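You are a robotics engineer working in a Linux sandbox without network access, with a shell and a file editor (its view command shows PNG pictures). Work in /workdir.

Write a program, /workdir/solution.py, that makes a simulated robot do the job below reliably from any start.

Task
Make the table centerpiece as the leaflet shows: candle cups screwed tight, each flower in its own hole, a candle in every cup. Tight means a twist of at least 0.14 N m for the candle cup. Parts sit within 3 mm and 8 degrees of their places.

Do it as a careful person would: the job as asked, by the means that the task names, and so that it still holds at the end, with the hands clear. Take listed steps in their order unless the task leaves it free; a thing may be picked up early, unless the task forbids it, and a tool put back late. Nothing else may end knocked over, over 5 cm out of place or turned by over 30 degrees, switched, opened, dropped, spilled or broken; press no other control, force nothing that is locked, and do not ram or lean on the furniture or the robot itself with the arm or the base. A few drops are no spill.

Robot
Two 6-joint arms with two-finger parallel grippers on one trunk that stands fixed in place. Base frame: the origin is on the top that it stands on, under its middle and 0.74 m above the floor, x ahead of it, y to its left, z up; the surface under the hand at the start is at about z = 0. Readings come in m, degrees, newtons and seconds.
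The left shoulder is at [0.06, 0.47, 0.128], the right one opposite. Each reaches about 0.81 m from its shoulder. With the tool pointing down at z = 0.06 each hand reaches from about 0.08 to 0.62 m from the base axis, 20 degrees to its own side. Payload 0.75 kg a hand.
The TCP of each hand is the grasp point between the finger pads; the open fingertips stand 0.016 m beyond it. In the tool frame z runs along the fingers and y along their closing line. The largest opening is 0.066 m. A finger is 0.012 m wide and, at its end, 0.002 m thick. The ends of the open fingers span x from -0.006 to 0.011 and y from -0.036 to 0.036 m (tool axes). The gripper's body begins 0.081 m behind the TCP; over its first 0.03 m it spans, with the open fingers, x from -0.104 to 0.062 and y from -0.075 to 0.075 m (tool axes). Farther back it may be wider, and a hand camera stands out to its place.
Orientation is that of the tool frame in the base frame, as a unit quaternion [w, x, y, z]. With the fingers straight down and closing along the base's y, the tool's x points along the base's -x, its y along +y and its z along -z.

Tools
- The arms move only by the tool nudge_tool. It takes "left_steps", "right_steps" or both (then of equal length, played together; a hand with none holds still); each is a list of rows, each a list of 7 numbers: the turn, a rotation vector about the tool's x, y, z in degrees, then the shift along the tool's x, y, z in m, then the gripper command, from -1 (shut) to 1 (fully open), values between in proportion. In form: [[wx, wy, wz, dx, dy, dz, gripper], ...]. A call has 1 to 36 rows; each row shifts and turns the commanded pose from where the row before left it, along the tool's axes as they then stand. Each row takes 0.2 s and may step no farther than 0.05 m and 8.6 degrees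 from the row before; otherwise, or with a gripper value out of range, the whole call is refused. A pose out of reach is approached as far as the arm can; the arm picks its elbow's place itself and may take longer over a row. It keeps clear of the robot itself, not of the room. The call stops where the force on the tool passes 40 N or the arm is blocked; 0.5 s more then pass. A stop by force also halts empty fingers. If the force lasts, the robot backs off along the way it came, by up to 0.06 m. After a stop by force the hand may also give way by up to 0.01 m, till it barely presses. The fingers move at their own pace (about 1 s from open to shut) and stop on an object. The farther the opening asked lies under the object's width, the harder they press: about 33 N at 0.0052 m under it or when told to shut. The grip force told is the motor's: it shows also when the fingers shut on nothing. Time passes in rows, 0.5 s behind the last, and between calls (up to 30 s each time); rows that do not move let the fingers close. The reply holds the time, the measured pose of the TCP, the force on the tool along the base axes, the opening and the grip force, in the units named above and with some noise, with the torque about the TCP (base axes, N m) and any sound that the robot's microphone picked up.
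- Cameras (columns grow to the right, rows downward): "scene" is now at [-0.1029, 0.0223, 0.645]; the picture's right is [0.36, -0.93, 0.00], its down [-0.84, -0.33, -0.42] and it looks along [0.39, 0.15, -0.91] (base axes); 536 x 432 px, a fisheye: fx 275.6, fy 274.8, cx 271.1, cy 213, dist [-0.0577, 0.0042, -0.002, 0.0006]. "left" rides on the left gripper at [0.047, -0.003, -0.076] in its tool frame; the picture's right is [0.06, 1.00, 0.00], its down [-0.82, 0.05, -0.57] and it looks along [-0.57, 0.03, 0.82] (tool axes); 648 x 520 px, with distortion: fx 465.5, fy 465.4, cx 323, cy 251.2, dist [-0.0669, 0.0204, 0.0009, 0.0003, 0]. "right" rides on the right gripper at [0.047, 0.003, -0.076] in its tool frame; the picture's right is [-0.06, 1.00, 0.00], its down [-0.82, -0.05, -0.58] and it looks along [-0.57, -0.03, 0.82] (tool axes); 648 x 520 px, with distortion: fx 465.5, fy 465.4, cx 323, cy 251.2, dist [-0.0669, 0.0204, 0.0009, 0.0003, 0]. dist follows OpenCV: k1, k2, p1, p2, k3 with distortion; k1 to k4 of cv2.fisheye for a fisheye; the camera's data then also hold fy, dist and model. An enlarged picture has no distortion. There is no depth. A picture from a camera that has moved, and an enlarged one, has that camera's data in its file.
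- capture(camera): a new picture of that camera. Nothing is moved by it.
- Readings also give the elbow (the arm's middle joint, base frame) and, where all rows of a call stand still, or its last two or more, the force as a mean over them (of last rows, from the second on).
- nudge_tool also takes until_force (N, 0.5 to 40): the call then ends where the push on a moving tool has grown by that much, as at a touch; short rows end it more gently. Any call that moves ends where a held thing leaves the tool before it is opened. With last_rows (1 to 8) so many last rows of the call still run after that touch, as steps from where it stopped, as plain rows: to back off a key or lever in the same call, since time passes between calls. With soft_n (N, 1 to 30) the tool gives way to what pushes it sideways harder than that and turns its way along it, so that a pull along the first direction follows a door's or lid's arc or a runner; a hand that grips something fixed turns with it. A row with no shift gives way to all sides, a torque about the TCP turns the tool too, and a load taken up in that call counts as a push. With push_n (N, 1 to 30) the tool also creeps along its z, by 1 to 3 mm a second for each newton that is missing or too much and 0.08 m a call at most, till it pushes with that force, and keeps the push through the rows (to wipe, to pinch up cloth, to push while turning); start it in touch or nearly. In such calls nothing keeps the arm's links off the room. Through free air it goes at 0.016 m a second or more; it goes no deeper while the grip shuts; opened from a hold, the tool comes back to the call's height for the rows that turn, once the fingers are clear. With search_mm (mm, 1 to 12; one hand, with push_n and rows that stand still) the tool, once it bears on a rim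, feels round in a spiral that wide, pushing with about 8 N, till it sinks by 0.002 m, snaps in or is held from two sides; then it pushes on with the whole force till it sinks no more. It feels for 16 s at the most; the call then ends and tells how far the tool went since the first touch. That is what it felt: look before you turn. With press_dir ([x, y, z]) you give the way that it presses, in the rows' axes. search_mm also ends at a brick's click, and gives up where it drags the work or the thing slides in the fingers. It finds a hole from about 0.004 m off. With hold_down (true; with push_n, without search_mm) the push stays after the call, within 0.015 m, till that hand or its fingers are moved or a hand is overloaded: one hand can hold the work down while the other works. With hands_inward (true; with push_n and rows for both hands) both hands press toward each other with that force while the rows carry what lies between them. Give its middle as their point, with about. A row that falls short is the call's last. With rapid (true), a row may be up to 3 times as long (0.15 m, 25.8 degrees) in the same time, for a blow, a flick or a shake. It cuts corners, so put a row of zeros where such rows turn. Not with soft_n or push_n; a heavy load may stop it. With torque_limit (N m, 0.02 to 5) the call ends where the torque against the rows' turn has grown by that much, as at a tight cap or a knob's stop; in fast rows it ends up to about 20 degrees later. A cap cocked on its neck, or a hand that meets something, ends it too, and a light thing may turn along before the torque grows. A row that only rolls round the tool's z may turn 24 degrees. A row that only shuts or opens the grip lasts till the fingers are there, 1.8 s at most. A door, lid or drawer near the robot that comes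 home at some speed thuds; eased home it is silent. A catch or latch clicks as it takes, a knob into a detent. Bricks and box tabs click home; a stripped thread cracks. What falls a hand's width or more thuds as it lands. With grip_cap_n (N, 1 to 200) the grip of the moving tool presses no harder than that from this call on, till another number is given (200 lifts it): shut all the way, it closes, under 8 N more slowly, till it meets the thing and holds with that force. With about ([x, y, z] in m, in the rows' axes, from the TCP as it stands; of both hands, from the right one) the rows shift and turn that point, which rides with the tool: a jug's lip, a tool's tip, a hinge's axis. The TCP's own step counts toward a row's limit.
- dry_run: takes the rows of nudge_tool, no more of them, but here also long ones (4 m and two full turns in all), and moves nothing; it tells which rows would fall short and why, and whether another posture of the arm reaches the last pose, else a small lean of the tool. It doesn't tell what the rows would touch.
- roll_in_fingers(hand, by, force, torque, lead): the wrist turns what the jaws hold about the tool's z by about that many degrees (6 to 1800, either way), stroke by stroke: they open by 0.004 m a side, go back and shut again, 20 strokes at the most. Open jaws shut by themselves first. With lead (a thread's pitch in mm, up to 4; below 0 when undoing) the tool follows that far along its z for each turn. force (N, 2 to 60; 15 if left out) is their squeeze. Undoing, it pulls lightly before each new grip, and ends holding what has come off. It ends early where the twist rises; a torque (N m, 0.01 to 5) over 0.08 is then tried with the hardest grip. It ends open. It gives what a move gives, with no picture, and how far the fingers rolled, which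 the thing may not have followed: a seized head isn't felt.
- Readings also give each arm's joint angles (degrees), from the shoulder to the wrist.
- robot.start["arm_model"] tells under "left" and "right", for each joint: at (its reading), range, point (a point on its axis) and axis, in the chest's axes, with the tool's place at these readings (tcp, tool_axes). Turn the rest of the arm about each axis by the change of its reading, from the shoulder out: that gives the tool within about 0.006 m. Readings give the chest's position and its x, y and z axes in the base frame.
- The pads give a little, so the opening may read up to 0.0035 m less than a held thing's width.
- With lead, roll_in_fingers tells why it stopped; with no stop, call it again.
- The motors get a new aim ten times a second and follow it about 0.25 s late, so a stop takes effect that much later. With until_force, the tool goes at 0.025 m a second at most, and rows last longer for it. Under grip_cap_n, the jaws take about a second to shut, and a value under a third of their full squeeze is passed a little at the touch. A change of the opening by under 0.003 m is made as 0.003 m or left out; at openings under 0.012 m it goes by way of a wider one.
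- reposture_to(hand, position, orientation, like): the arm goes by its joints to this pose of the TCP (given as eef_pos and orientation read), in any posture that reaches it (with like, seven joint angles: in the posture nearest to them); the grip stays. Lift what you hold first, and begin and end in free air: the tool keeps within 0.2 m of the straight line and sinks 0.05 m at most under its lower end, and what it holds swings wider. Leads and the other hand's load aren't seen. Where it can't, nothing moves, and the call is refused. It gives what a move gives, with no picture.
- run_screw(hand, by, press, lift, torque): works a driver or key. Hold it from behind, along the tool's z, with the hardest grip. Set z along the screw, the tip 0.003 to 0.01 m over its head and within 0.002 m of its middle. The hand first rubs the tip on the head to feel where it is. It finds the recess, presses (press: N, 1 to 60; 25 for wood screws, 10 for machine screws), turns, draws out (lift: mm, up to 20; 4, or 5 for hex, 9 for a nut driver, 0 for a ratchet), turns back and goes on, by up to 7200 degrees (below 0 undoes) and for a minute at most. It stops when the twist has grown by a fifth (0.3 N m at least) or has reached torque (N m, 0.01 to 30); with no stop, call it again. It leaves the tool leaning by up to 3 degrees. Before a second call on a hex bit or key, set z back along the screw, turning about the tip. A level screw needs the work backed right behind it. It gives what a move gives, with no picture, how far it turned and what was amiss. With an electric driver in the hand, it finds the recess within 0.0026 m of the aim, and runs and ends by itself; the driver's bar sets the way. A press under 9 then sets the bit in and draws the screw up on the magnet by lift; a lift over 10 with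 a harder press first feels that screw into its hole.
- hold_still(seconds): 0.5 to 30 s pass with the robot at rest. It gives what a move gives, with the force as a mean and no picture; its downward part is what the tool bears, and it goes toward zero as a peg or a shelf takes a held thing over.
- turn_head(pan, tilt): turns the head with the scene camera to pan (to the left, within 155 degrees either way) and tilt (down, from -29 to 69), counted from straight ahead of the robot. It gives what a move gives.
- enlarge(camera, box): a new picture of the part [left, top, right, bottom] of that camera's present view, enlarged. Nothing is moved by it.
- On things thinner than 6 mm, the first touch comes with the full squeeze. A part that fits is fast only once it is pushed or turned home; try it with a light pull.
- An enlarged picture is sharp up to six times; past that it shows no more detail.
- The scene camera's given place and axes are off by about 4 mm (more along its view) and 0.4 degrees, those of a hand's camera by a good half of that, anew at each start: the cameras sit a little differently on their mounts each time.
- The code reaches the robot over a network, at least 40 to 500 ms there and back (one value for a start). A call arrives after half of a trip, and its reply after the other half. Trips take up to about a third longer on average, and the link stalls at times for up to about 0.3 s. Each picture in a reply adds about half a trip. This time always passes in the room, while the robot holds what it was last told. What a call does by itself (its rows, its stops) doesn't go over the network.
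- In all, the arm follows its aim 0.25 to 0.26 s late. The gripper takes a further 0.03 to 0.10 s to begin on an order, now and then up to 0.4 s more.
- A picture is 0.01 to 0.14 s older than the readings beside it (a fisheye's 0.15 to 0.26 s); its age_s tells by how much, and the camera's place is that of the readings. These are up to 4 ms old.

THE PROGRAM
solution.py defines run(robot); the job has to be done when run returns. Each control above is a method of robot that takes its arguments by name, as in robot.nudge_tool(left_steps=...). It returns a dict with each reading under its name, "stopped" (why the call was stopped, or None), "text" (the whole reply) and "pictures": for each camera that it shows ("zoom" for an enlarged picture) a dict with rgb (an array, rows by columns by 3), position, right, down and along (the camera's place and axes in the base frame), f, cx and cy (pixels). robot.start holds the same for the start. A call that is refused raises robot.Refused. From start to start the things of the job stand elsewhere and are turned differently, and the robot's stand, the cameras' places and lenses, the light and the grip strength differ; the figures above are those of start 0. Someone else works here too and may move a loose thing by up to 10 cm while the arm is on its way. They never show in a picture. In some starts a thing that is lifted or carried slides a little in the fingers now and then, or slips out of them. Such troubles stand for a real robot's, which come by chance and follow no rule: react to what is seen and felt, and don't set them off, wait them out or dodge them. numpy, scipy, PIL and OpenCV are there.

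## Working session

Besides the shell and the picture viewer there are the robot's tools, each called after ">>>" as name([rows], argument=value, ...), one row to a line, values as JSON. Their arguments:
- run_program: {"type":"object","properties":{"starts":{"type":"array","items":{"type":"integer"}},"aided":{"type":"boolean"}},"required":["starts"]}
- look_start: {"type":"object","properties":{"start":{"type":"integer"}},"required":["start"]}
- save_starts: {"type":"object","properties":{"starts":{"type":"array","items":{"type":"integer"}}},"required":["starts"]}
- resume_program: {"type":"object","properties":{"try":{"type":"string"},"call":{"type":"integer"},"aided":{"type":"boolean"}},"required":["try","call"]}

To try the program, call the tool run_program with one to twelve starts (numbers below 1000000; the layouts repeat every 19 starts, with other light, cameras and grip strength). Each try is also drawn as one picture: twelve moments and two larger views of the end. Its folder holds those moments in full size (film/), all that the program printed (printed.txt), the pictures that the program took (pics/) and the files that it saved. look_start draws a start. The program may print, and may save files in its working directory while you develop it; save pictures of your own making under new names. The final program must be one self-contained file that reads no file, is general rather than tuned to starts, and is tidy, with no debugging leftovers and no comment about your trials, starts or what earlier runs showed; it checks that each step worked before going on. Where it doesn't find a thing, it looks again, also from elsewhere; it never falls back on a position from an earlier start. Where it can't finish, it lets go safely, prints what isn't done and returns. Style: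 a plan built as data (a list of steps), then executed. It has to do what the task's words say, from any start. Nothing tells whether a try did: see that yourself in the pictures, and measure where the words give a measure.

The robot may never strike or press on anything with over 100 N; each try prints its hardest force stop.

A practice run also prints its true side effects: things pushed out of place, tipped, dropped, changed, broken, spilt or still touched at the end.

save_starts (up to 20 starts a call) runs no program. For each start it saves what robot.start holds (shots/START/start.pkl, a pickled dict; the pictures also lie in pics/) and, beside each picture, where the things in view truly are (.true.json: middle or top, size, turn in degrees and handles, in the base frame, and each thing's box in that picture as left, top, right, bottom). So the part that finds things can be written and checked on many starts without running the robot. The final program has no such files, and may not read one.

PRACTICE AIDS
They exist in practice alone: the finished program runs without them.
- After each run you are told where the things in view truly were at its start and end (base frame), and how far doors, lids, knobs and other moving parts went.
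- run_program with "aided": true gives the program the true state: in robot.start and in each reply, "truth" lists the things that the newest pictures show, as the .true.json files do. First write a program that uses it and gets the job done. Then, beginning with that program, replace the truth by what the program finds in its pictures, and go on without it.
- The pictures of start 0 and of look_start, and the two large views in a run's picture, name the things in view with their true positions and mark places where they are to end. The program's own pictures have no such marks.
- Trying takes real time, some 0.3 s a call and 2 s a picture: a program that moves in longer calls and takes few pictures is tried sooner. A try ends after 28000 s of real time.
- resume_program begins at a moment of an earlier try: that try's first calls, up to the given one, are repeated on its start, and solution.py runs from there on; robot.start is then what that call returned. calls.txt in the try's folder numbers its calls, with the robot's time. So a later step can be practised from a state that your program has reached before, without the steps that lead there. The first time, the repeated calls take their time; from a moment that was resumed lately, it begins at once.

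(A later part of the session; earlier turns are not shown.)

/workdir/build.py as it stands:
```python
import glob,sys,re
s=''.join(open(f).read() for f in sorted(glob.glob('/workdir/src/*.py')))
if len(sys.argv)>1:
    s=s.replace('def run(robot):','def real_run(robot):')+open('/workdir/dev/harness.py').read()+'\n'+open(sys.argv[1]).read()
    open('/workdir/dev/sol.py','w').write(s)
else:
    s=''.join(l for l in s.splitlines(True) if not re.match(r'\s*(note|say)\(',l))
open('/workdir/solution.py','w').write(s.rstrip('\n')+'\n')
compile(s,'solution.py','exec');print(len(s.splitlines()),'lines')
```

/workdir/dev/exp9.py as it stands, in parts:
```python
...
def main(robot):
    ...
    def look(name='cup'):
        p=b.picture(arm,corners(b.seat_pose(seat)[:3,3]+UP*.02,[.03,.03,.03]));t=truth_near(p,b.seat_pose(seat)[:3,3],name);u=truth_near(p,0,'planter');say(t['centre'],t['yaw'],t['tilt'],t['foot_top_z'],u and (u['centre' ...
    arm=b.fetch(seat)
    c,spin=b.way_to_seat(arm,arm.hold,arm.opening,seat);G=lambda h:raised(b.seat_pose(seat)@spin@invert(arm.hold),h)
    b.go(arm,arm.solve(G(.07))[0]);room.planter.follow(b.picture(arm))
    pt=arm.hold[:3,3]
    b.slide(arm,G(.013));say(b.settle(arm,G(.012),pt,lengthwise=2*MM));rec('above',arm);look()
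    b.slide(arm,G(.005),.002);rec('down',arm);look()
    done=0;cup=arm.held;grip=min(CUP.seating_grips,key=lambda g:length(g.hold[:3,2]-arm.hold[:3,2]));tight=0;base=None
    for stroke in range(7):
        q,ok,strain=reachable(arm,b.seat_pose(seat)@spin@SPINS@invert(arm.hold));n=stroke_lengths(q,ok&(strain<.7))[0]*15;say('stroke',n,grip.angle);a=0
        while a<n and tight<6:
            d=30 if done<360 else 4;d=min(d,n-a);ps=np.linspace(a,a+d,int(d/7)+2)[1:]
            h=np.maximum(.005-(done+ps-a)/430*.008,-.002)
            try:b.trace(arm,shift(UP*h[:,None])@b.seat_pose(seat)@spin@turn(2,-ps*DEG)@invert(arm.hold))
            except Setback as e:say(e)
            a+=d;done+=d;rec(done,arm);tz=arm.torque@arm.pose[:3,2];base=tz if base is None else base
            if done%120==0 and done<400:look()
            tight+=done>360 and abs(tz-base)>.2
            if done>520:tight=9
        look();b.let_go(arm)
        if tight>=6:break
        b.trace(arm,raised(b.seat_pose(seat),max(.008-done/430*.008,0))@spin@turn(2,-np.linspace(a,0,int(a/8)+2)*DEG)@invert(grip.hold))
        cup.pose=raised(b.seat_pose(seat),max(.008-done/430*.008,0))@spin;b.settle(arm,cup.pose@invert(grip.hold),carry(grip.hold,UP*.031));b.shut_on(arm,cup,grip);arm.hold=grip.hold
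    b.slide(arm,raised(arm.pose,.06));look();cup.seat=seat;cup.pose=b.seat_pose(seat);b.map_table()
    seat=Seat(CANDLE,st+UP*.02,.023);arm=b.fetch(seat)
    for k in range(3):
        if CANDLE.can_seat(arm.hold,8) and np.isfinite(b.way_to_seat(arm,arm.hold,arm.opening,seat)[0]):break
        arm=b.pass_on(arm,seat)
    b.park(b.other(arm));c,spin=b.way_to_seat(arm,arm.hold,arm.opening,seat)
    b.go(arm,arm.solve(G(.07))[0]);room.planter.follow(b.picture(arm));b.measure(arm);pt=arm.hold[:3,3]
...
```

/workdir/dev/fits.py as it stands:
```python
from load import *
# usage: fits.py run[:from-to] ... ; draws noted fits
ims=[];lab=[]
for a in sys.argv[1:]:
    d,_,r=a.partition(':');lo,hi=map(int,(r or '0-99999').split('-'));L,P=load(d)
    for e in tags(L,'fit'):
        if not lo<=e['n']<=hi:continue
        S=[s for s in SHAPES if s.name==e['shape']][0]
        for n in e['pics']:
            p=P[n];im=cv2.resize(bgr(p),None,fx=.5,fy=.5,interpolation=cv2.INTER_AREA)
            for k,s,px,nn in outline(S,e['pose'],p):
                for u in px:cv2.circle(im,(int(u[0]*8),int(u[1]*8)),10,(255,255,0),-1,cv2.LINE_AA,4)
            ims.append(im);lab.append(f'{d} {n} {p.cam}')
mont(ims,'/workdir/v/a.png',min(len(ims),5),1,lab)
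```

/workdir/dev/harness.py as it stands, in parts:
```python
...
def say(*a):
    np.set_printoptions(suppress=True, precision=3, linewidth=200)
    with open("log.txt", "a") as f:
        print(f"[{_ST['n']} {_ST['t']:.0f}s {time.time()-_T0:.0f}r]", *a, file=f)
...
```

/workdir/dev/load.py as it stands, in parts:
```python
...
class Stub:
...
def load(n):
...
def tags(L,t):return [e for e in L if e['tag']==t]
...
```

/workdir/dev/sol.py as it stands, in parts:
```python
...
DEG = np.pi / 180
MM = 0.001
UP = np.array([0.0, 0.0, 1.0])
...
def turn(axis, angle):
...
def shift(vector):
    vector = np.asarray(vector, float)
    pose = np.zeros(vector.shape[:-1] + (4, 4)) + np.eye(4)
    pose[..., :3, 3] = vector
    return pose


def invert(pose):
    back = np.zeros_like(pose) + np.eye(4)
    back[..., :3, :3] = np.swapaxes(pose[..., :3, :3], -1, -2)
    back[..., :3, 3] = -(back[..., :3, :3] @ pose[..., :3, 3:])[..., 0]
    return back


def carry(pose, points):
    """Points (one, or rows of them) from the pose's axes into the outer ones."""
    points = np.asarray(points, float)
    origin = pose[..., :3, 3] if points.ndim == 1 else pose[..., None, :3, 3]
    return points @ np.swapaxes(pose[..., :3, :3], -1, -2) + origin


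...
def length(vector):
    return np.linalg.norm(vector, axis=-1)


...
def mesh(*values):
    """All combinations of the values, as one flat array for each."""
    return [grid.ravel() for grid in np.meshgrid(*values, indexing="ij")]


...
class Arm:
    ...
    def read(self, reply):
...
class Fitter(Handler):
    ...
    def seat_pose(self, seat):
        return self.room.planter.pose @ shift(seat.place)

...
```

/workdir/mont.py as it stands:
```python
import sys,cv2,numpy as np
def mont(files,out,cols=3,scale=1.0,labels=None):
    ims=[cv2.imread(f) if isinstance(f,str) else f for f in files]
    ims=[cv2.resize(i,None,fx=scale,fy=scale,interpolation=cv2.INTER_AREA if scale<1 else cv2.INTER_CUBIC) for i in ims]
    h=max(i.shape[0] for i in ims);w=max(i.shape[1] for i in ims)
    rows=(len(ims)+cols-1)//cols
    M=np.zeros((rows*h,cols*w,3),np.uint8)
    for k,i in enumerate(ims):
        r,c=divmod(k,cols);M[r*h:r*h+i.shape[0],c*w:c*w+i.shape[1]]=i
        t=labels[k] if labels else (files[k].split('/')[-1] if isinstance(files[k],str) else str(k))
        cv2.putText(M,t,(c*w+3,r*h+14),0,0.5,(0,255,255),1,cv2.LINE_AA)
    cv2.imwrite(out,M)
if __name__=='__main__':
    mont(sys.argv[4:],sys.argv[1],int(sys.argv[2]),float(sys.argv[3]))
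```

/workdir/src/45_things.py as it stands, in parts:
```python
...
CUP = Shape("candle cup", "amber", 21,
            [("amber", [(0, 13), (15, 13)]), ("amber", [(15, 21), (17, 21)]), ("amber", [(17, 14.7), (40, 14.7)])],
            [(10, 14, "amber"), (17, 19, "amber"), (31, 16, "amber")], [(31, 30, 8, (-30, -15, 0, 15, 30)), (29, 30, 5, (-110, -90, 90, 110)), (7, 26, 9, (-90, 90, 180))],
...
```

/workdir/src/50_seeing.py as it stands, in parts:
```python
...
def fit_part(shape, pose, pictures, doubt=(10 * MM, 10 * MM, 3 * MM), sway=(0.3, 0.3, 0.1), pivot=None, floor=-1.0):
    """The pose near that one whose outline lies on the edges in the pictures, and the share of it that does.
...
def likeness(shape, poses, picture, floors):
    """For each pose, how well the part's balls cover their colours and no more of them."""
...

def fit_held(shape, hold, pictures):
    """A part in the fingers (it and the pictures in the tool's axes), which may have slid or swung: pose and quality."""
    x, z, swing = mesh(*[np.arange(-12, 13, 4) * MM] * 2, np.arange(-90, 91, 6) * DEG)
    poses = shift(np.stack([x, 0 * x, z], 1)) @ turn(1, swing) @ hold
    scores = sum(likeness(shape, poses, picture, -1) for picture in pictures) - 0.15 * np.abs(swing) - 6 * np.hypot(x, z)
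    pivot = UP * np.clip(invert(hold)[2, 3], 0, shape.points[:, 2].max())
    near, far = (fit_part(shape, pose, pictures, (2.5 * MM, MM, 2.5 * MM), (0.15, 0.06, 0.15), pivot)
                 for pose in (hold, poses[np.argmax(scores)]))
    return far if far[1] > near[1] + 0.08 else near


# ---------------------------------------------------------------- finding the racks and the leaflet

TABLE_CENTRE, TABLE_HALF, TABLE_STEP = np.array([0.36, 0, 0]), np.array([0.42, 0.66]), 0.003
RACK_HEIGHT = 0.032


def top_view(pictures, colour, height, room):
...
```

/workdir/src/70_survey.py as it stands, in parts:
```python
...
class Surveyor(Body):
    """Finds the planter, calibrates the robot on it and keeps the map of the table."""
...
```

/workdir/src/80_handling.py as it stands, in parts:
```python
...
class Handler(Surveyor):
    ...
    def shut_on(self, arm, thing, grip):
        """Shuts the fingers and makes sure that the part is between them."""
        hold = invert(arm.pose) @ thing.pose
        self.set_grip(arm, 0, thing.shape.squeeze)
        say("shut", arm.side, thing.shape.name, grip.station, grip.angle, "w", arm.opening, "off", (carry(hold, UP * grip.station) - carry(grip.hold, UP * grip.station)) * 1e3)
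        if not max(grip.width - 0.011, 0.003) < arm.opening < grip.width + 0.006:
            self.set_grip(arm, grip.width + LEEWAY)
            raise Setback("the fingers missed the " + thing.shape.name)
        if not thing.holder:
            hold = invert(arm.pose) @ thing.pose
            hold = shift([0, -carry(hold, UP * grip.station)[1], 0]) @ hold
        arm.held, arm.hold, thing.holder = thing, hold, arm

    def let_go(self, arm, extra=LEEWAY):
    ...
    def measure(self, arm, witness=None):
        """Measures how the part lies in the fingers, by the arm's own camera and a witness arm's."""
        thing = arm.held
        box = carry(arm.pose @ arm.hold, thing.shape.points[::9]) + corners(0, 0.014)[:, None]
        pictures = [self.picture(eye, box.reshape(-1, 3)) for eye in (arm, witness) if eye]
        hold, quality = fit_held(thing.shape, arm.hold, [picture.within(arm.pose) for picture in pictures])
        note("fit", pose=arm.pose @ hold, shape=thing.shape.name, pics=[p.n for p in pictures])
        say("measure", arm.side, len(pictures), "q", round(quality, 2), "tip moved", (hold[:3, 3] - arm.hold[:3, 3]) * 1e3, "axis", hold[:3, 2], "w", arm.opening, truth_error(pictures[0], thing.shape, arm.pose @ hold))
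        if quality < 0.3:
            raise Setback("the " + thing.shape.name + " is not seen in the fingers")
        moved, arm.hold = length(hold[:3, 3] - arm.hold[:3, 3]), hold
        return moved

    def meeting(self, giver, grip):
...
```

View /workdir/v/a.png

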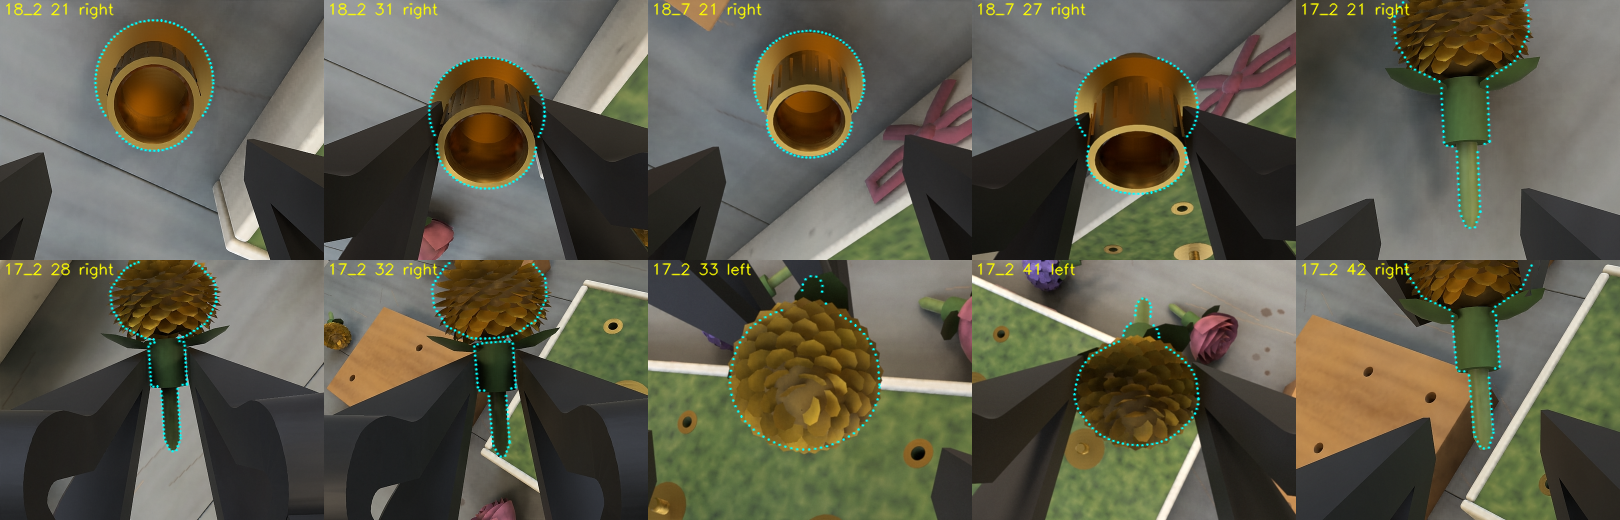

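```bash
cd /workdir; python3 - <<'EOF'
s=open('/workdir/src/50_seeing.py').read()
a=s.index("def fit_held(");b=s.index("\n\n# ---------------------------------------------------------------- finding the racks")
s=s[:a]+'''def fit_held(shape, hold, pictures):
    """A part in the fingers (it and the pictures in the tool's axes): its pose, the fit's quality, and whether
    that pose is sure. One picture is enough only to confirm that the part has neither slid nor swung."""
    x, z, swing = mesh(*[np.arange(-12, 13, 4) * MM] * 2, np.arange(-90, 91, 6) * DEG)
    poses = shift(np.stack([x, 0 * x, z], 1)) @ turn(1, swing) @ hold
    scores = sum(likeness(shape, poses, picture, -1) for picture in pictures) - 0.15 * np.abs(swing) - 6 * np.hypot(x, z)
    pivot = UP * np.clip(invert(hold)[2, 3], 0, shape.points[:, 2].max())
    near, far = (fit_part(shape, pose, pictures, (2.5 * MM, MM, 2.5 * MM), (0.15, 0.06, 0.15), pivot)
                 for pose in (hold, poses[np.argmax(scores)]))
    best = far if far[1] > near[1] + 0.08 else near
    if len(pictures) > 1:
        return *best, True
    still = fit_part(shape, hold, pictures, (0.5 * MM, MM, 0.5 * MM), (0.008, 0.03, 0.008), pivot)
    if still[1] > best[1] - 0.1 and length(carry(still[0], pivot) - carry(hold, pivot)) < 2.5 * MM:
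        return *still, True
    return *best, False
'''+s[b:]
open('/workdir/src/50_seeing.py','w').write(s)
s=open('/workdir/src/80_handling.py').read()
s=s.replace("hold, quality = fit_held(","hold, quality, sure = fit_held(").replace('"q", round(quality, 2), "tip moved"','"q", round(quality, 2), sure, "tip moved"')
s=s.replace('''        moved, arm.hold = length(hold[:3, 3] - arm.hold[:3, 3]), hold
        return moved
''','''        arm.hold = hold
        return sure
''')
s=s.replace('''        arm.held, arm.hold, thing.holder = thing, hold, arm
''','''        arm.held, thing.holder = thing, arm
        arm.hold = hold @ turn(2, np.arctan2(-hold[1, 0], hold[1, 1]))
''')
open('/workdir/src/80_handling.py','w').write(s)
s=open('/workdir/src/45_things.py').read()
s=s.replace('[("amber", [(0, 13), (15, 13)]), ("amber", [(15, 21), (17, 21)]), ("amber", [(17, 14.7), (40, 14.7)])]','[("amber", [(0, 14), (15, 14)]), ("amber", [(15, 21), (17, 21)]), ("amber", [(17, 15), (40, 15)])]')
open('/workdir/src/45_things.py','w').write(s)
s=open('/workdir/dev/exp9.py').read()
s=s.replace("d=30 if done<360 else 4","d=45 if done<315 else 6").replace("done%120==0 and done<400","done%90==0 and done<400").replace("done>360 and","done>315 and").replace("done>520","done>800")
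s=s.replace("h=np.maximum(.005-(done+ps-a)/430*.008,-.002)","h=np.maximum(.002-(done+ps-a)/430*.003,-.001)").replace("max(.008-done/430*.008,0)","max(.003-done/430*.003,0)").replace("range(7)","range(9)")
s=s.replace("say(t['centre']","t and length(np.array(t['centre'])-b.seat_pose(seat)[:3,3])<.12 and say(t['centre']")
open('/workdir/dev/exp9.py','w').write(s)
EOF
python3 build.py dev/exp9.py
```

```text
1652 lines
```

>>> run_program(starts=[2,7], aided=true)

```text
start 2: the program ran to its end; ended at 234 s after 187 calls; force stops 0; side effects: none; picture: runs/019_start2/film.png
truly, at the start (base frame, m): moss planter middle [0.36, -0.03, 0.028], turned -90.0 degrees; rose pick middle [0.227, 0.1, 0.013], turned 157.0 degrees; marigold pick middle [0.203, -0.169, 0.019], turned 41.0 degrees; hydrangea pick middle [0.222, -0.029, 0.02], turned 38.0 degrees; marigold pick middle [0.483, -0.101, 0.019], turned -73.0 degrees; rose pick middle [0.544, -0.253, 0.013], turned 158.0 degrees; rose pick middle [0.066, 0.167, 0.013], turned 16.0 degrees; hydrangea pick middle [0.386, -0.501, 0.02], turned -116.0 degrees; marigold pick middle [0.309, 0.455, 0.019], turned -30.0 degrees; hydrangea pick middle [0.179, -0.28, 0.02], turned -21.0 degrees; rose pick middle [0.198, -0.488, 0.013], turned 10.0 degrees; taper candle middle [0.49, 0.359, 0.071], turned -100.0 degrees; taper candle middle [0.48, 0.3, 0.071], turned -100.0 degrees; taper candle middle [0.47, 0.24, 0.071], turned -100.0 degrees; candle cup middle [0.41, -0.252, 0.02], turned -90.0 degrees; candle cup middle [0.525, -0.354, 0.02], turned 30.0 degrees
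truly, at the end (base frame, m): moss planter middle [0.36, -0.03, 0.028], turned -90.0 degrees; rose pick middle [0.227, 0.1, 0.013], turned 157.0 degrees; marigold pick middle [0.203, -0.169, 0.019], turned 41.0 degrees; hydrangea pick middle [0.222, -0.029, 0.02], turned 38.0 degrees; marigold pick middle [0.483, -0.101, 0.019], turned -73.0 degrees; rose pick middle [0.544, -0.253, 0.013], turned 158.0 degrees; rose pick middle [0.066, 0.167, 0.013], turned 16.0 degrees; hydrangea pick middle [0.386, -0.501, 0.02], turned -116.0 degrees; hydrangea pick middle [0.179, -0.28, 0.02], turned -21.0 degrees; rose pick middle [0.198, -0.488, 0.013], turned 10.0 degrees; taper candle middle [0.49, 0.359, 0.071], turned -100.0 degrees; taper candle middle [0.48, 0.3, 0.071], turned -100.0 degrees; taper candle middle [0.36, -0.132, 0.127], turned 149.0 degrees; candle cup middle [0.36, -0.132, 0.067], turned 28.0 degrees; candle cup middle [0.525, -0.354, 0.02], turned 30.0 degrees; candle cup middle [0.53, -0.428, 0.02], turned -65.0 degrees
ine 1081, in slide
    self.trace(arm, arm.pose @ from_vector(move * np.arange(1, count + 1)[:, None] / count))
    ~~~~~~~~~~^^^^^^^^^^^^^^^^^^^^^^^^^^^^^^^^^^^^^^^^^^^^^^^^^^^^^^^^^^^^^^^^^^^^^^^^^^^^^^
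  File "solution.py", line 1075, in trace
    self.follow(arm, path[1:], **options)
    ~~~~~~~~~~~^^^^^^^^^^^^^^^^^^^^^^^^^^
  File "solution.py", line 1577, in _spy_follow
    q0 = arm.q; _follow(self, arm, path, far, **o)
                ~~~~~~~^^^^^^^^^^^^^^^^^^^^^^^^^^^
  File "solution.py", line 999, in follow
    raise Setback(stopped)
<run_path>.Setback: the arm fell short of its aim

start 7: the program ran to its end; ended at 279 s after 224 calls; force stops 0; side effects: none; picture: runs/019_start7/film.png
truly, at the start (base frame, m): moss planter middle [0.348, -0.028, 0.028], turned -2.0 degrees; rose pick middle [0.296, 0.518, 0.013], turned -168.0 degrees; marigold pick middle [0.461, -0.231, 0.019], turned -85.0 degrees; hydrangea pick middle [0.408, 0.109, 0.02], turned -100.0 degrees; marigold pick middle [0.266, 0.17, 0.019], turned 40.0 degrees; rose pick middle [0.077, -0.079, 0.013], turned 107.0 degrees; rose pick middle [0.144, 0.19, 0.013], turned 82.0 degrees; hydrangea pick middle [0.195, -0.189, 0.019], turned 61.0 degrees; marigold pick middle [0.521, 0.281, 0.019], turned 20.0 degrees; hydrangea pick middle [0.139, -0.303, 0.02], turned 142.0 degrees; rose pick middle [0.334, -0.487, 0.034], turned 131.0 degrees; taper candle middle [0.447, 0.408, 0.071], turned -93.0 degrees; taper candle middle [0.445, 0.348, 0.071], turned -93.0 degrees; taper candle middle [0.442, 0.288, 0.071], turned -93.0 degrees; candle cup middle [0.42, -0.365, 0.02], turned -164.0 degrees; candle cup middle [0.582, -0.379, 0.02], turned 172.0 degrees
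truly, at the end (base frame, m): moss planter middle [0.348, -0.027, 0.028], turned -2.0 degrees; rose pick middle [0.296, 0.518, 0.013], turned -168.0 degrees; marigold pick middle [0.461, -0.231, 0.019], turned -85.0 degrees; hydrangea pick middle [0.408, 0.109, 0.02], turned -100.0 degrees; marigold pick middle [0.266, 0.17, 0.019], turned 40.0 degrees; rose pick middle [0.077, -0.079, 0.013], turned 107.0 degrees; rose pick middle [0.144, 0.19, 0.013], turned 82.0 degrees; hydrangea pick middle [0.195, -0.189, 0.019], turned 61.0 degrees; marigold pick middle [0.521, 0.281, 0.019], turned 20.0 degrees; hydrangea pick middle [0.139, -0.303, 0.02], turned 142.0 degrees; rose pick middle [0.334, -0.487, 0.034], turned 131.0 degrees; taper candle middle [0.447, 0.408, 0.071], turned -92.0 degrees; taper candle middle [0.445, 0.348, 0.071], turned -92.0 degrees; taper candle middle [0.45, -0.031, 0.127], turned 113.0 degrees; candle cup middle [0.42, -0.365, 0.02], turned -164.0 degrees; candle cup middle [0.582, -0.379, 0.02], turned 172.0 degrees
```

```bash
cd /workdir; cat > lg.sh <<'EOF'
#!/bin/bash
cat /workdir/runs/$(printf %03d $1)_start${2:-*}/log.txt | sed 's/  */ /g; s/^\[\([0-9]*\) [^]]*\]/\1/; s/\[ /[/g; s/ \]/]/g' | cut -c1-${W:-200}
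EOF
./lg.sh 19 2 | sed 's/ w 0[.0-9]*//; s/lag6//'; ./lg.sh 19 7 | sed 's/ w 0[.0-9]*//; s/lag6//' | tail -n +14
```

```text
14 bow [0 0] [0. 0.986] [0, 1]
18 pick candle cup [0.408 -0.25 0.021] tilt 0 q 0.99 right cost 0.56 0.56 tool z [-0. 0.001 -1.] TRUTH d[-1.8 2.2 -0.3] tilt 0/0.1
21 hover 1.0 0.99 [0.042 0.409 -0.661]
26 shut right candle cup 0.031 0 off [-0.443 -0.134 0.131]
29 measure right 1 q 0.91 True tip moved [-0.137 -0.301 0.102] axis [-0.008 0.004 -1.] TRUTH d[-2. 2.7 -0.6] tilt 0/0.3
32 True
32 above tip [0.3 -0.2 15.4]  -0.17 Fz 1.33 tz 0.031
33 [0.36, -0.133, 0.081] 72.0 1 [0.06, 0.101] ([0.36, -0.03, 0.028], -90.0)
34 down tip [-0.6 -0.3 6.9]  0.09 Fz 1.98 tz -0.020
35 [0.36, -0.132, 0.073] 72.0 0 [0.052, 0.093] ([0.36, -0.03, 0.028], -90.0)
35 stroke 300 0
36 45 tip [-1.5 -0.1 4.2]  0.45 Fz -2.04 tz -0.008
37 90 tip [-3.4 -0.5 5.]  0.40 Fz -2.83 tz 0.003
38 [0.36, -0.132, 0.07] -2.0 0 [0.05, 0.09] ([0.36, -0.03, 0.028], -90.0)
39 135 tip [-2.4 1.3 4.8]  0.67 Fz -2.79 tz -0.050
40 180 tip [-1. 1.9 4.7]  0.39 Fz 6.46 tz -0.029
41 [0.36, -0.132, 0.07] -91.0 0 [0.049, 0.09] ([0.36, -0.03, 0.028], -90.0)
42 225 tip [0.3 1.5 4.4]  0.27 Fz -1.33 tz -0.068
43 270 tip [1.1 0.2 4.3]  0.52 Fz 4.4 tz -0.051
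44 [0.36, -0.132, 0.069] 179.0 0 [0.049, 0.089] ([0.36, -0.03, 0.028], -90.0)
45 300 tip [0.9 -1.1 4.2]  0.29 Fz 0.87 tz -0.038
46 [0.36, -0.132, 0.069] 148.0 0 [0.049, 0.089] ([0.36, -0.03, 0.028], -90.0)
57 shut right candle cup 0.031 0 off [-0.071 -0.221 0.93]
57 stroke 300 0
58 345 tip [-1. -0.6 5.]  0.00 Fz 0.28 tz -0.040
59 351 tip [-0.9 -0.3 3.3]  0.44 Fz 7.6 tz -0.019
60 357 tip [-0.9 -0.2 3.2]  0.34 Fz 7.0 tz -0.010
61 363 tip [-0.7 -0.2 3.]  0.25 Fz 0.7 tz -0.050
62 369 tip [-0.9 -0.3 3.1]  0.34 Fz 0.9 tz -0.049
63 375 tip [-0.9 -0.3 3.]  0.18 Fz 0.1 tz -0.010
64 381 tip [-0.7 -0.1 3.]  0.45 Fz 4.6 tz -0.060
65 387 tip [-0.9 -0.2 3.]  0.58 Fz 2.8 tz -0.040
66 393 tip [-0.8 -0.1 2.9]  0.26 Fz 5.9 tz -0.040
67 399 tip [-0.7 -0.1 2.9]  0.14 Fz -0.6 tz -0.020
68 405 tip [-0.6 -0.1 2.7]  -0.05 Fz 5.9 tz -0.050
69 411 tip [-0.7 -0.2 2.8]  0.32 Fz 0.0 tz -0.040
70 417 tip [-0.7 -0.3 2.8]  0.25 Fz 0.6 tz -0.041
71 423 tip [-0.6 -0.2 2.7]  0.02 Fz 0.1 tz -0.031
72 429 tip [-0.8 -0.2 2.8]  0.31 Fz 0.6 tz -0.070
73 435 tip [-0.6 -0.3 2.8]  -0.04 Fz 0.3 tz -0.040
74 441 tip [-0.5 -0.4 2.7]  0.43 Fz 0.7 tz -0.040
75 447 tip [-0.5 -0.5 2.7]  0.36 Fz 0.3 tz -0.070
76 453 tip [-0.7 -0.4 2.7]  0.28 Fz -0.2 tz -0.030
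77 459 tip [-0.5 -0.4 2.7]  0.01 Fz -0.6 tz -0.050
78 465 tip [-0.5 -0.5 2.4]  0.11 Fz 7.6 tz -0.050
79 471 tip [-0.7 -0.4 2.4]  0.23 Fz -0.4 tz -0.060
80 477 tip [-0.6 -0.6 2.4]  0.14 Fz -0.2 tz -0.041
81 483 tip [-0.6 -0.7 2.4]  0.40 Fz 0.4 tz -0.019
82 489 tip [-0.8 -0.6 2.3]  0.13 Fz -0.3 tz -0.029
83 495 tip [-0.7 -0.6 2.3]  0.28 Fz 0.4 tz -0.041
84 501 tip [-0.6 0.2 1.7]  -0.01 Fz 8.4 tz 0.009
85 507 tip [-0.6 0.4 1.4]  0.02 Fz 0.7 tz -0.020
86 513 tip [-0.5 0.3 1.3]  0.38 Fz -0.4 tz -0.060
87 519 tip [-0.4 0.3 1.3]  0.03 Fz 0.1 tz -0.040
88 525 tip [-0.4 0.3 1.4]  0.23 Fz -0.9 tz -0.070
89 531 tip [-0.4 0.3 1.8]  -0.07 Fz -3.7 tz -0.040
90 537 tip [-0.5 -0. 1.9]  0.37 Fz 0.8 tz -0.050
91 543 tip [-0.5 -0.1 1.9]  0.13 Fz -1.2 tz -0.010
92 549 tip [-0.5 0. 1.9]  0.03 Fz -0.9 tz -0.050
93 555 tip [-0.5 -0.2 2.]  0.11 Fz -7.5 tz -0.031
94 561 tip [-0.4 -0.2 2.1]  0.31 Fz 0.4 tz -0.030
95 567 tip [-0.5 -0.2 2.1]  0.29 Fz -0.5 tz -0.059
96 573 tip [-0.4 -0.2 2.1]  0.44 Fz -0.3 tz -0.040
97 579 tip [-0.2 -0.2 2.]  0.29 Fz -0.2 tz -0.040
98 585 tip [-0.3 -0.3 2.2]  0.20 Fz -0.1 tz -0.030
99 591 tip [-0.1 -0.2 2.1]  0.24 Fz -0.1 tz -0.060
100 597 tip [-0.3 -0.5 2.1]  0.42 Fz -0.3 tz -0.049
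101 600 tip [-0.2 -0.4 2.1]  -0.04 Fz 0.4 tz -0.020
102 [0.36, -0.132, 0.068] -140.0 0 [0.048, 0.088] ([0.36, -0.03, 0.028], -90.0)
108 shut right candle cup 0.031 0 off [0.242 0.517 1.069]
108 stroke 300 0
109 606 tip [-0.5 -0.7 3.]  -0.59 Fz 0.0 tz 0.020
110 612 tip [-0.6 0.5 2.9]  -0.05 Fz 1.5 tz -0.069
111 618 tip [-0.6 0.8 2.9]  -0.15 Fz 0.6 tz -0.041
112 624 tip [-0.5 0.6 3.]  0.10 Fz -0.7 tz -0.050
113 630 tip [-0.4 0.4 3.]  -0.02 Fz 0.4 tz -0.030
114 636 tip [-0.4 0.6 2.8]  -0.23 Fz 1.0 tz -0.001
115 642 tip [-0.3 0.4 2.9]  -0.04 Fz -0.1 tz -0.080
116 648 tip [-0.2 0.5 2.8]  -0.20 Fz 2.0 tz -0.041
117 654 tip [-0.2 0.4 2.8]  0.02 Fz 1.0 tz -0.041
118 660 tip [-0.1 0.4 1.8]  -0.07 Fz 9.3 tz -0.040
119 666 tip [-0.2 0.2 1.6]  0.09 Fz -0.1 tz -0.060
120 672 tip [0. 0.3 1.6]  -0.10 Fz -2.6 tz -0.010
121 678 tip [-0.1 0.1 1.7]  0.03 Fz 0.3 tz -0.040
122 684 tip [-0.2 -0. 1.7]  -0.02 Fz -1.2 tz -0.020
123 690 tip [-0. -0. 1.6]  0.01 Fz -0.9 tz -0.040
124 696 tip [0.1 -0. 1.7]  -0.03 Fz -5.1 tz -0.060
125 702 tip [0.1 -0.1 1.9]  -0.05 Fz -2.8 tz -0.060
126 708 tip [-0. -0.2 1.9]  0.16 Fz -1.5 tz -0.050
127 714 tip [0. -0.1 1.9]  -0.11 Fz 0.4 tz -0.030
128 720 tip [0.1 -0.2 1.8]  0.31 Fz -0.2 tz -0.020
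129 726 tip [-0.1 -0.2 1.9]  0.40 Fz 1.1 tz -0.030
130 732 tip [0.1 -0.4 1.8]  0.19 Fz 0.8 tz -0.030
131 738 tip [-0.2 -0.6 2.]  -0.10 Fz 0.4 tz -0.071
132 744 tip [-0.6 -0.5 2.1]  0.11 Fz 0.9 tz -0.030
133 750 tip [-0.4 -0.7 2.]  0.06 Fz 0.5 tz -0.050
134 756 tip [-0.5 -0.8 2.]  0.16 Fz 0.9 tz -0.060
135 762 tip [-0.6 -0.5 2.1]  0.06 Fz -0.7 tz 0.010
136 768 tip [-0.6 -0.6 2.]  0.02 Fz 0.1 tz -0.040
137 774 tip [-0.6 -0.7 2.]  0.24 Fz 0.2 tz -0.040
138 780 tip [-0.8 -0.7 1.9]  0.34 Fz 0.3 tz -0.039
139 786 tip [-0.7 -0.7 2.]  -0.17 Fz 0.9 tz -0.060
140 792 tip [-0.8 -0.8 2.]  -0.29 Fz 0.1 tz -0.050
141 798 tip [-0.8 -0.8 2.]  -0.16 Fz -0.1 tz -0.020
142 804 tip [-0.9 -0.8 2.]  0.29 Fz -1.0 tz -0.060
143 [0.36, -0.132, 0.067] 28.0 0 [0.047, 0.087] ([0.36, -0.03, 0.028], -90.0)
146 [0.36, -0.132, 0.067] 28.0 0 [0.047, 0.087] ([0.36, -0.03, 0.028], -90.0)
158 pick candle [0.467 0.242 0.072] tilt 0 q 0.93 left cost 1.81 1.34 tool z [0.341 0.619 -0.707] TRUTH d[-3.3 2.3 3.7] tilt 0/0.2
162 hover 0.92 0.93 [-0.21 0.108 0.457]
167 shut left candle 0.1 -45 off [-0.397 -0.282 -1.225]
170 measure left 1 q 0.55 True tip moved [1.202 0.193 0.936] axis [0.705 0. -0.709] TRUTH d[-3.6 2.4 4.1] tilt 0/0.4
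173 measure left 1 q 0.54 True tip moved [-0.494 0. -0.285] axis [0.706 -0.006 -0.708] TRUTH d[-3.1 1.5 4.3] tilt 0/1.0
177 True
177 above tip [0.8 0.2 48.]  0.08 Fz -1.1 tz 0.015
178 [0.36, -0.132, 0.151] 149.0 1 [0.089, 0.214] ([0.36, -0.03, 0.028], -90.0)
179 0.018 tip [-0.8 0.6 39.]  0.20 Fz -1.11 tz -0.046
180 0.01 tip [-1.2 1.2 29.3]  0.46 Fz 2.45 tz -0.012
181 0.004 tip [0.5 1.4 23.3]  0.11 Fz 4.06 tz 0.047
182 0 tip [-0.1 -0. 23.6]  -0.67 Fz 2.48 tz -0.041
183 -0.004 tip [2.3 1.4 22.9]  -0.45 Fz 5.76 tz 0.043
184 -0.008 tip [3.7 1.4 20.8]  -0.29 Fz 11.14 tz -0.001
185 [0.36, -0.132, 0.127] 149.0 0 [0.064, 0.19] ([0.36, -0.03, 0.028], -90.0)
187 Traceback (most recent call last):
 File "solution.py", line 1607, in run
 main(_Spy(robot))
 ~~~~^^^^^^^^^^^^^
 File "solution.py", line 1652, in main
 look('taper');b.let_go(arm);b.slide(arm,raised(arm.pose,.06));look('taper')
 ~~~~~~~^^^^^^^^^^^^^^^^^^^^^^^^^^
 File "solution.py", line 1081, in slide
 self.trace(arm, arm.pose @ from_vector(move * np.arange(1, count + 1)[:, None] / count))
 ~~~~~~~~~~^^^^^^^^^^^^^^^^^^^^^^^^^^^^^^^^^^^^^^^^^^^^^^^^^^^^^^^^^^^^^^^^^^^^^^^^^^^^^^
 File "solution.py", line 1075, in trace
 self.follow(arm, path[1:], **options)
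 ~~~~~~~~~~~^^^^^^^^^^^^^^^^^^^^^^^^^^
 File "solution.py", line 1577, in _spy_follow
 q0 = arm.q; _follow(self, arm, path, far, **o)
 ~~~~~~~^^^^^^^^^^^^^^^^^^^^^^^^^^^
 File "solution.py", line 999, in follow
 raise Setback(stopped)
<run_path>.Setback: the arm fell short of its aim

187 end
43 135 tip [0.7 0.1 6.8]  0.31 Fz -1.23 tz -0.026
44 180 tip [0.9 -0.4 6.5]  0.19 Fz -1.49 tz -0.044
50 shut right candle cup 0.031 15 off [0.456 0.486 1.071]
50 stroke 90 15
51 225 tip [-1.4 -1.1 5.2]  -0.25 Fz -0.58 tz -0.006
52 270 tip [-0.4 -0.1 5.1]  0.22 Fz -2.43 tz -0.078
60 shut right candle cup 0.031 15 off [0.61 0.383 0.175]
60 stroke 90 15
61 315 tip [-0.3 -0.5 3.7]  0.48 Fz -2.79 tz -0.006
62 321 tip [-0.3 -0.8 3.7]  0.31 Fz -0.2 tz 0.026
63 327 tip [0. -0.7 3.7]  0.56 Fz 0.9 tz -0.064
64 333 tip [-0.2 -0.8 3.6]  0.63 Fz 3.6 tz -0.052
65 339 tip [1.1 -0.2 3.6]  0.59 Fz 1.2 tz -0.070
66 345 tip [1.4 -0.2 3.5]  0.42 Fz 1.3 tz -0.062
67 351 tip [0.7 -0.7 3.4]  0.06 Fz 1.8 tz 0.049
68 357 tip [-2.6 -0.2 -0.4]  0.15 Fz 5.6 tz -0.001
69 360 tip [-2.7 -0.2 -0.4]  0.33 Fz 7.2 tz -0.029
81 shut right candle cup 0.031 15 off [0.524 0.258 0.855]
81 stroke 90 15
82 366 tip [0.7 0.2 3.5]  0.44 Fz 1.2 tz 0.010
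83 372 tip [0.8 0.1 3.4]  0.40 Fz 0.9 tz 0.021
84 378 tip [0.8 0. 2.9]  0.19 Fz 4.7 tz -0.006
85 384 tip [0.7 -0. 2.9]  0.68 Fz -1.1 tz 0.017
86 390 tip [0.5 -0.3 2.8]  0.24 Fz -2.0 tz 0.005
87 396 tip [0.4 -0.3 2.9]  0.34 Fz -3.4 tz -0.002
88 402 tip [0.7 -0.5 2.8]  0.55 Fz -2.3 tz -0.025
89 408 tip [0.7 -0.5 2.8]  0.55 Fz -2.1 tz -0.028
90 414 tip [0.3 -0.8 3.]  0.34 Fz -1.1 tz -0.037
91 420 tip [0.2 -0.6 3.]  0.61 Fz -1.4 tz -0.046
92 426 tip [0.5 -0.5 2.7]  0.57 Fz -0.4 tz 0.029
93 432 tip [0.5 -0.6 2.7]  0.78 Fz 0.1 tz -0.081
94 438 tip [0.6 -0.6 2.7]  0.39 Fz -1.0 tz 0.002
95 444 tip [0.5 -0.7 2.7]  0.53 Fz 0.8 tz -0.017
96 450 tip [0.5 -0.5 2.6]  0.44 Fz 1.4 tz -0.030
104 shut right candle cup 0.031 15 off [-0.459 -0.028 -1.264]
104 stroke 90 15
105 456 tip [-0.3 -1.4 1.8]  0.84 Fz 0.0 tz -0.016
106 462 tip [0.2 -1.1 1.9]  0.69 Fz 1.7 tz -0.036
107 468 tip [0.1 -0.8 2.]  0.76 Fz -1.3 tz -0.035
108 474 tip [0.8 -0.2 1.7]  0.49 Fz -4.0 tz -0.016
109 480 tip [1.4 0.3 1.6]  0.58 Fz 1.0 tz -0.048
110 486 tip [-0.3 -1. 1.7]  0.34 Fz -2.3 tz 0.016
111 492 tip [-0.4 -1.2 1.5]  0.58 Fz -3.7 tz -0.007
112 498 tip [-0.5 -1. 1.6]  0.86 Fz -3.3 tz 0.012
113 504 tip [-0.5 -0.7 2.2]  0.69 Fz -2.5 tz -0.016
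114 510 tip [-0.4 -0.7 2.1]  0.29 Fz -2.9 tz -0.024
115 516 tip [-0.2 -0.7 1.8]  0.56 Fz -3.2 tz -0.025
116 522 tip [-0.1 -0.5 1.9]  0.26 Fz -4.1 tz -0.022
117 528 tip [-0.3 -0.6 1.9]  0.48 Fz -2.1 tz -0.018
118 534 tip [-0.2 -0.5 1.9]  0.46 Fz -4.1 tz -0.029
119 540 tip [-0.1 -0.6 1.8]  0.49 Fz 3.5 tz -0.029
125 shut right candle cup 0.031 15 off [0.798 -0.11 -0.337]
125 stroke 90 15
126 546 tip [0.8 0.5 2.3]  0.62 Fz -0.4 tz 0.019
127 552 tip [1. 0.2 2.4]  0.49 Fz 0.3 tz -0.010
128 558 tip [-0.9 -2.7 2.5]  -0.02 Fz -1.0 tz 0.032
129 564 tip [0.3 -0.4 3.1]  0.69 Fz 0.3 tz -0.021
130 570 tip [0.4 -0.2 3.2]  0.38 Fz -2.5 tz -0.013
131 576 tip [0.5 -0.5 3.3]  0.66 Fz -2.2 tz 0.021
132 582 tip [0.5 -0.3 3.3]  0.95 Fz -2.1 tz -0.088
133 588 tip [0.9 -0.5 3.1]  0.57 Fz 0.3 tz -0.037
134 594 tip [0.8 -0.5 3.]  0.69 Fz 1.0 tz -0.029
135 600 tip [0.9 -0.5 3.3]  0.49 Fz 0.1 tz -0.032
136 606 tip [0.9 -0.5 3.2]  0.76 Fz 2.1 tz -0.055
137 612 tip [1.4 -0.5 3.1]  0.19 Fz 1.7 tz -0.072
138 618 tip [1.3 -0.7 2.9]  0.39 Fz 3.5 tz -0.034
139 624 tip [1.5 -0.7 2.8]  0.32 Fz 3.5 tz -0.063
140 630 tip [1.4 -0.7 2.6]  0.37 Fz 4.2 tz -0.033
145 shut right candle cup 0.031 15 off [0.586 -0.059 0.084]
145 stroke 90 15
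146 636 tip [0.9 1.2 2.6]  0.99 Fz 0.1 tz -0.002
147 642 tip [1. 0.5 2.5]  0.64 Fz 1.0 tz 0.016
148 648 tip [0.5 -0.6 2.7]  0.48 Fz 0.6 tz -0.025
149 654 tip [-0.7 -1.5 1.3]  0.31 Fz 2.9 tz 0.028
150 660 tip [-0.7 -1.4 1.3]  0.72 Fz -0.3 tz -0.023
151 666 tip [-0.5 -1.6 1.1]  0.05 Fz -0.7 tz -0.036
152 672 tip [-0.7 -1.2 1.2]  0.84 Fz -1.5 tz -0.055
153 678 tip [-0.4 -1. 1.6]  0.32 Fz -1.8 tz -0.038
154 684 tip [-0.4 -1. 1.5]  0.57 Fz -0.6 tz -0.031
155 690 tip [-0.2 -0.7 1.2]  0.36 Fz -1.6 tz -0.034
156 696 tip [0.1 -0.6 1.2]  0.33 Fz -2.0 tz -0.003
157 702 tip [0.1 -0.6 1.6]  0.21 Fz -1.1 tz -0.053
158 708 tip [0.2 -0.5 1.7]  0.35 Fz -2.6 tz -0.030
159 714 tip [0.2 -0.6 1.7]  0.39 Fz -1.5 tz -0.042
160 720 tip [0.3 -0.1 1.9]  0.57 Fz -2.9 tz -0.045
165 shut right candle cup 0.031 15 off [-0.737 -0.292 0.147]
165 stroke 90 15
166 726 tip [0.2 -0.5 2.9]  0.75 Fz 1.3 tz -0.045
167 732 tip [0.3 -0.5 2.9]  0.59 Fz -0.9 tz -0.040
168 738 tip [0.3 -0.7 2.9]  0.58 Fz 1.8 tz 0.017
169 744 tip [1. 0.3 2.2]  0.45 Fz 5.4 tz 0.027
170 750 tip [1. 0.1 2.2]  0.84 Fz -0.3 tz -0.031
171 756 tip [0.2 -0.5 2.5]  0.55 Fz -4.4 tz -0.014
172 762 tip [-0.7 -0.6 2.4]  -0.02 Fz -3.2 tz -0.005
173 768 tip [-0.4 -0.2 2.5]  0.51 Fz -2.4 tz -0.030
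174 774 tip [-0.2 0.1 2.7]  0.37 Fz -2.8 tz -0.023
175 780 tip [-0.2 0. 2.6]  0.61 Fz -1.4 tz -0.028
176 786 tip [0.1 -0.3 2.5]  0.45 Fz -2.3 tz -0.005
177 792 tip [0. -0.1 2.5]  0.58 Fz -2.0 tz -0.053
178 798 tip [0.2 -0. 2.4]  0.09 Fz -0.4 tz -0.009
179 804 tip [0. 0.3 2.5]  0.33 Fz 0.2 tz -0.063
195 pick candle [0.44 0.289 0.072] tilt 0 q 0.91 left cost 0.99 0.52 tool z [0.184 0.682 -0.708] TRUTH d[-1.7 0.9 3.2] tilt 0/0.1
199 hover 0.9 0.91 [0.184 -0.033 0.426]
204 shut left candle 0.1 -45 off [0.673 0.075 -1.208]
207 measure left 1 q 0.6 True tip moved [0.514 -0.426 0.461] axis [0.707 -0.002 -0.708] TRUTH d[-1.4 0.7 3.5] tilt 0/0.4
211 measure left 1 q 0.71 True tip moved [1.569 0.595 1.146] axis [0.7 -0.003 -0.714] TRUTH d[-0.4 1.1 4.6] tilt 1/0.4
213 True
213 above tip [0.2 0.3 47.3]  0.09 Fz -0.2 tz -0.042
214 [0.451, -0.031, 0.151] 114.0 1 [0.088, 0.214] ([0.348, -0.027, 0.028], -2.0)
215 0.018 tip [0.6 -2. 43.4]  0.17 Fz 0.91 tz -0.005
216 0.01 tip [0.5 0.1 28.7]  0.14 Fz 1.58 tz -0.028
217 0.004 tip [-0.1 -0.8 23.7]  -0.29 Fz 3.01 tz 0.071
218 0 tip [0.4 -1.3 23.7]  0.26 Fz 4.21 tz -0.036
219 -0.004 tip [0.8 -3. 23.8]  0.53 Fz 11.8 tz 0.008
220 -0.008 tip [1.2 -2.3 18.7]  0.27 Fz 12.24 tz -0.031
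221 [0.45, -0.032, 0.127] 113.0 1 [0.065, 0.19] ([0.348, -0.027, 0.028], -2.0)
224 [0.45, -0.031, 0.127] 113.0 0 [0.065, 0.19] ([0.348, -0.027, 0.028], -2.0)
224 end
```

```bash
cd /workdir
cd dev; cat > t16.py <<'EOF'
from load import *
L,P=load('19_2');C=tags(L,'call')
for c in C[-3:]:
    r=c['r'];print(c['name'],len(c['k'].get('left_steps',[])),r.get('left_joint angles'),r.get('left_eef_pos'),r.get('stopped'));
print(C[-1]['r']['text'][:400]);print(np.round(C[-1]['k']['left_steps'],3))
b=Surveyor(Stub(2));print(b.arms[0].low/DEG,b.arms[0].high/DEG)
EOF
python3 t16.py
```

```text
enlarge 0 None None None
nudge_tool 1 [67.1, 38.6, 0.0, 55.6, -17.7, 41.5, -155.3] [0.3591, -0.134, 0.1666] None
nudge_tool 8 [67.1, 35.8, 0.0, 51.8, -16.2, 45.5, -157.5] [0.3566, -0.1308, 0.2182] None
time: 234.0
left_eef_pos: [0.3566, -0.1308, 0.2182]
left_orientation: [0.185, 0.821, -0.392, 0.371]
left_force: [-3.4, 8.1, -2.8]
left_mean force: [-3.1, 7.28, -3.01]
left_ft_torque: [-0.07, -0.07, -0.03]
left_gripper_width: 0.0312
left_finger_force: 0.2
left_joint angles: [67.1, 35.8, 0.0, 51.8, -16.2, 45.5, -157.5]
left_elbow: [0.147, 0.2641, 0.3369]
right_eef_pos: [0.2553, -0.4729, 0.3006]
righ
[[-0.528  2.186 -0.372  0.021  0.001 -0.022 -0.061]
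 [-0.528  2.186 -0.372  0.022  0.001 -0.021 -0.061]
 [-0.112  0.208  0.04   0.009  0.001 -0.008 -0.061]
 [ 0.432 -2.28   0.52  -0.01   0.001  0.013 -0.061]
 [-0.026  0.009  0.048  0.009  0.    -0.008 -0.061]
 [-0.027  0.01   0.054  0.009  0.    -0.008 -0.061]
 [ 0.     0.     0.     0.    -0.     0.    -0.061]
 [ 0.     0.     0.     0.     0.     0.    -0.061]]
[-167.      -96.       27.1996 -167.       14.     -167.    ] [167.  62. 170. 167. 118. 167.]
```

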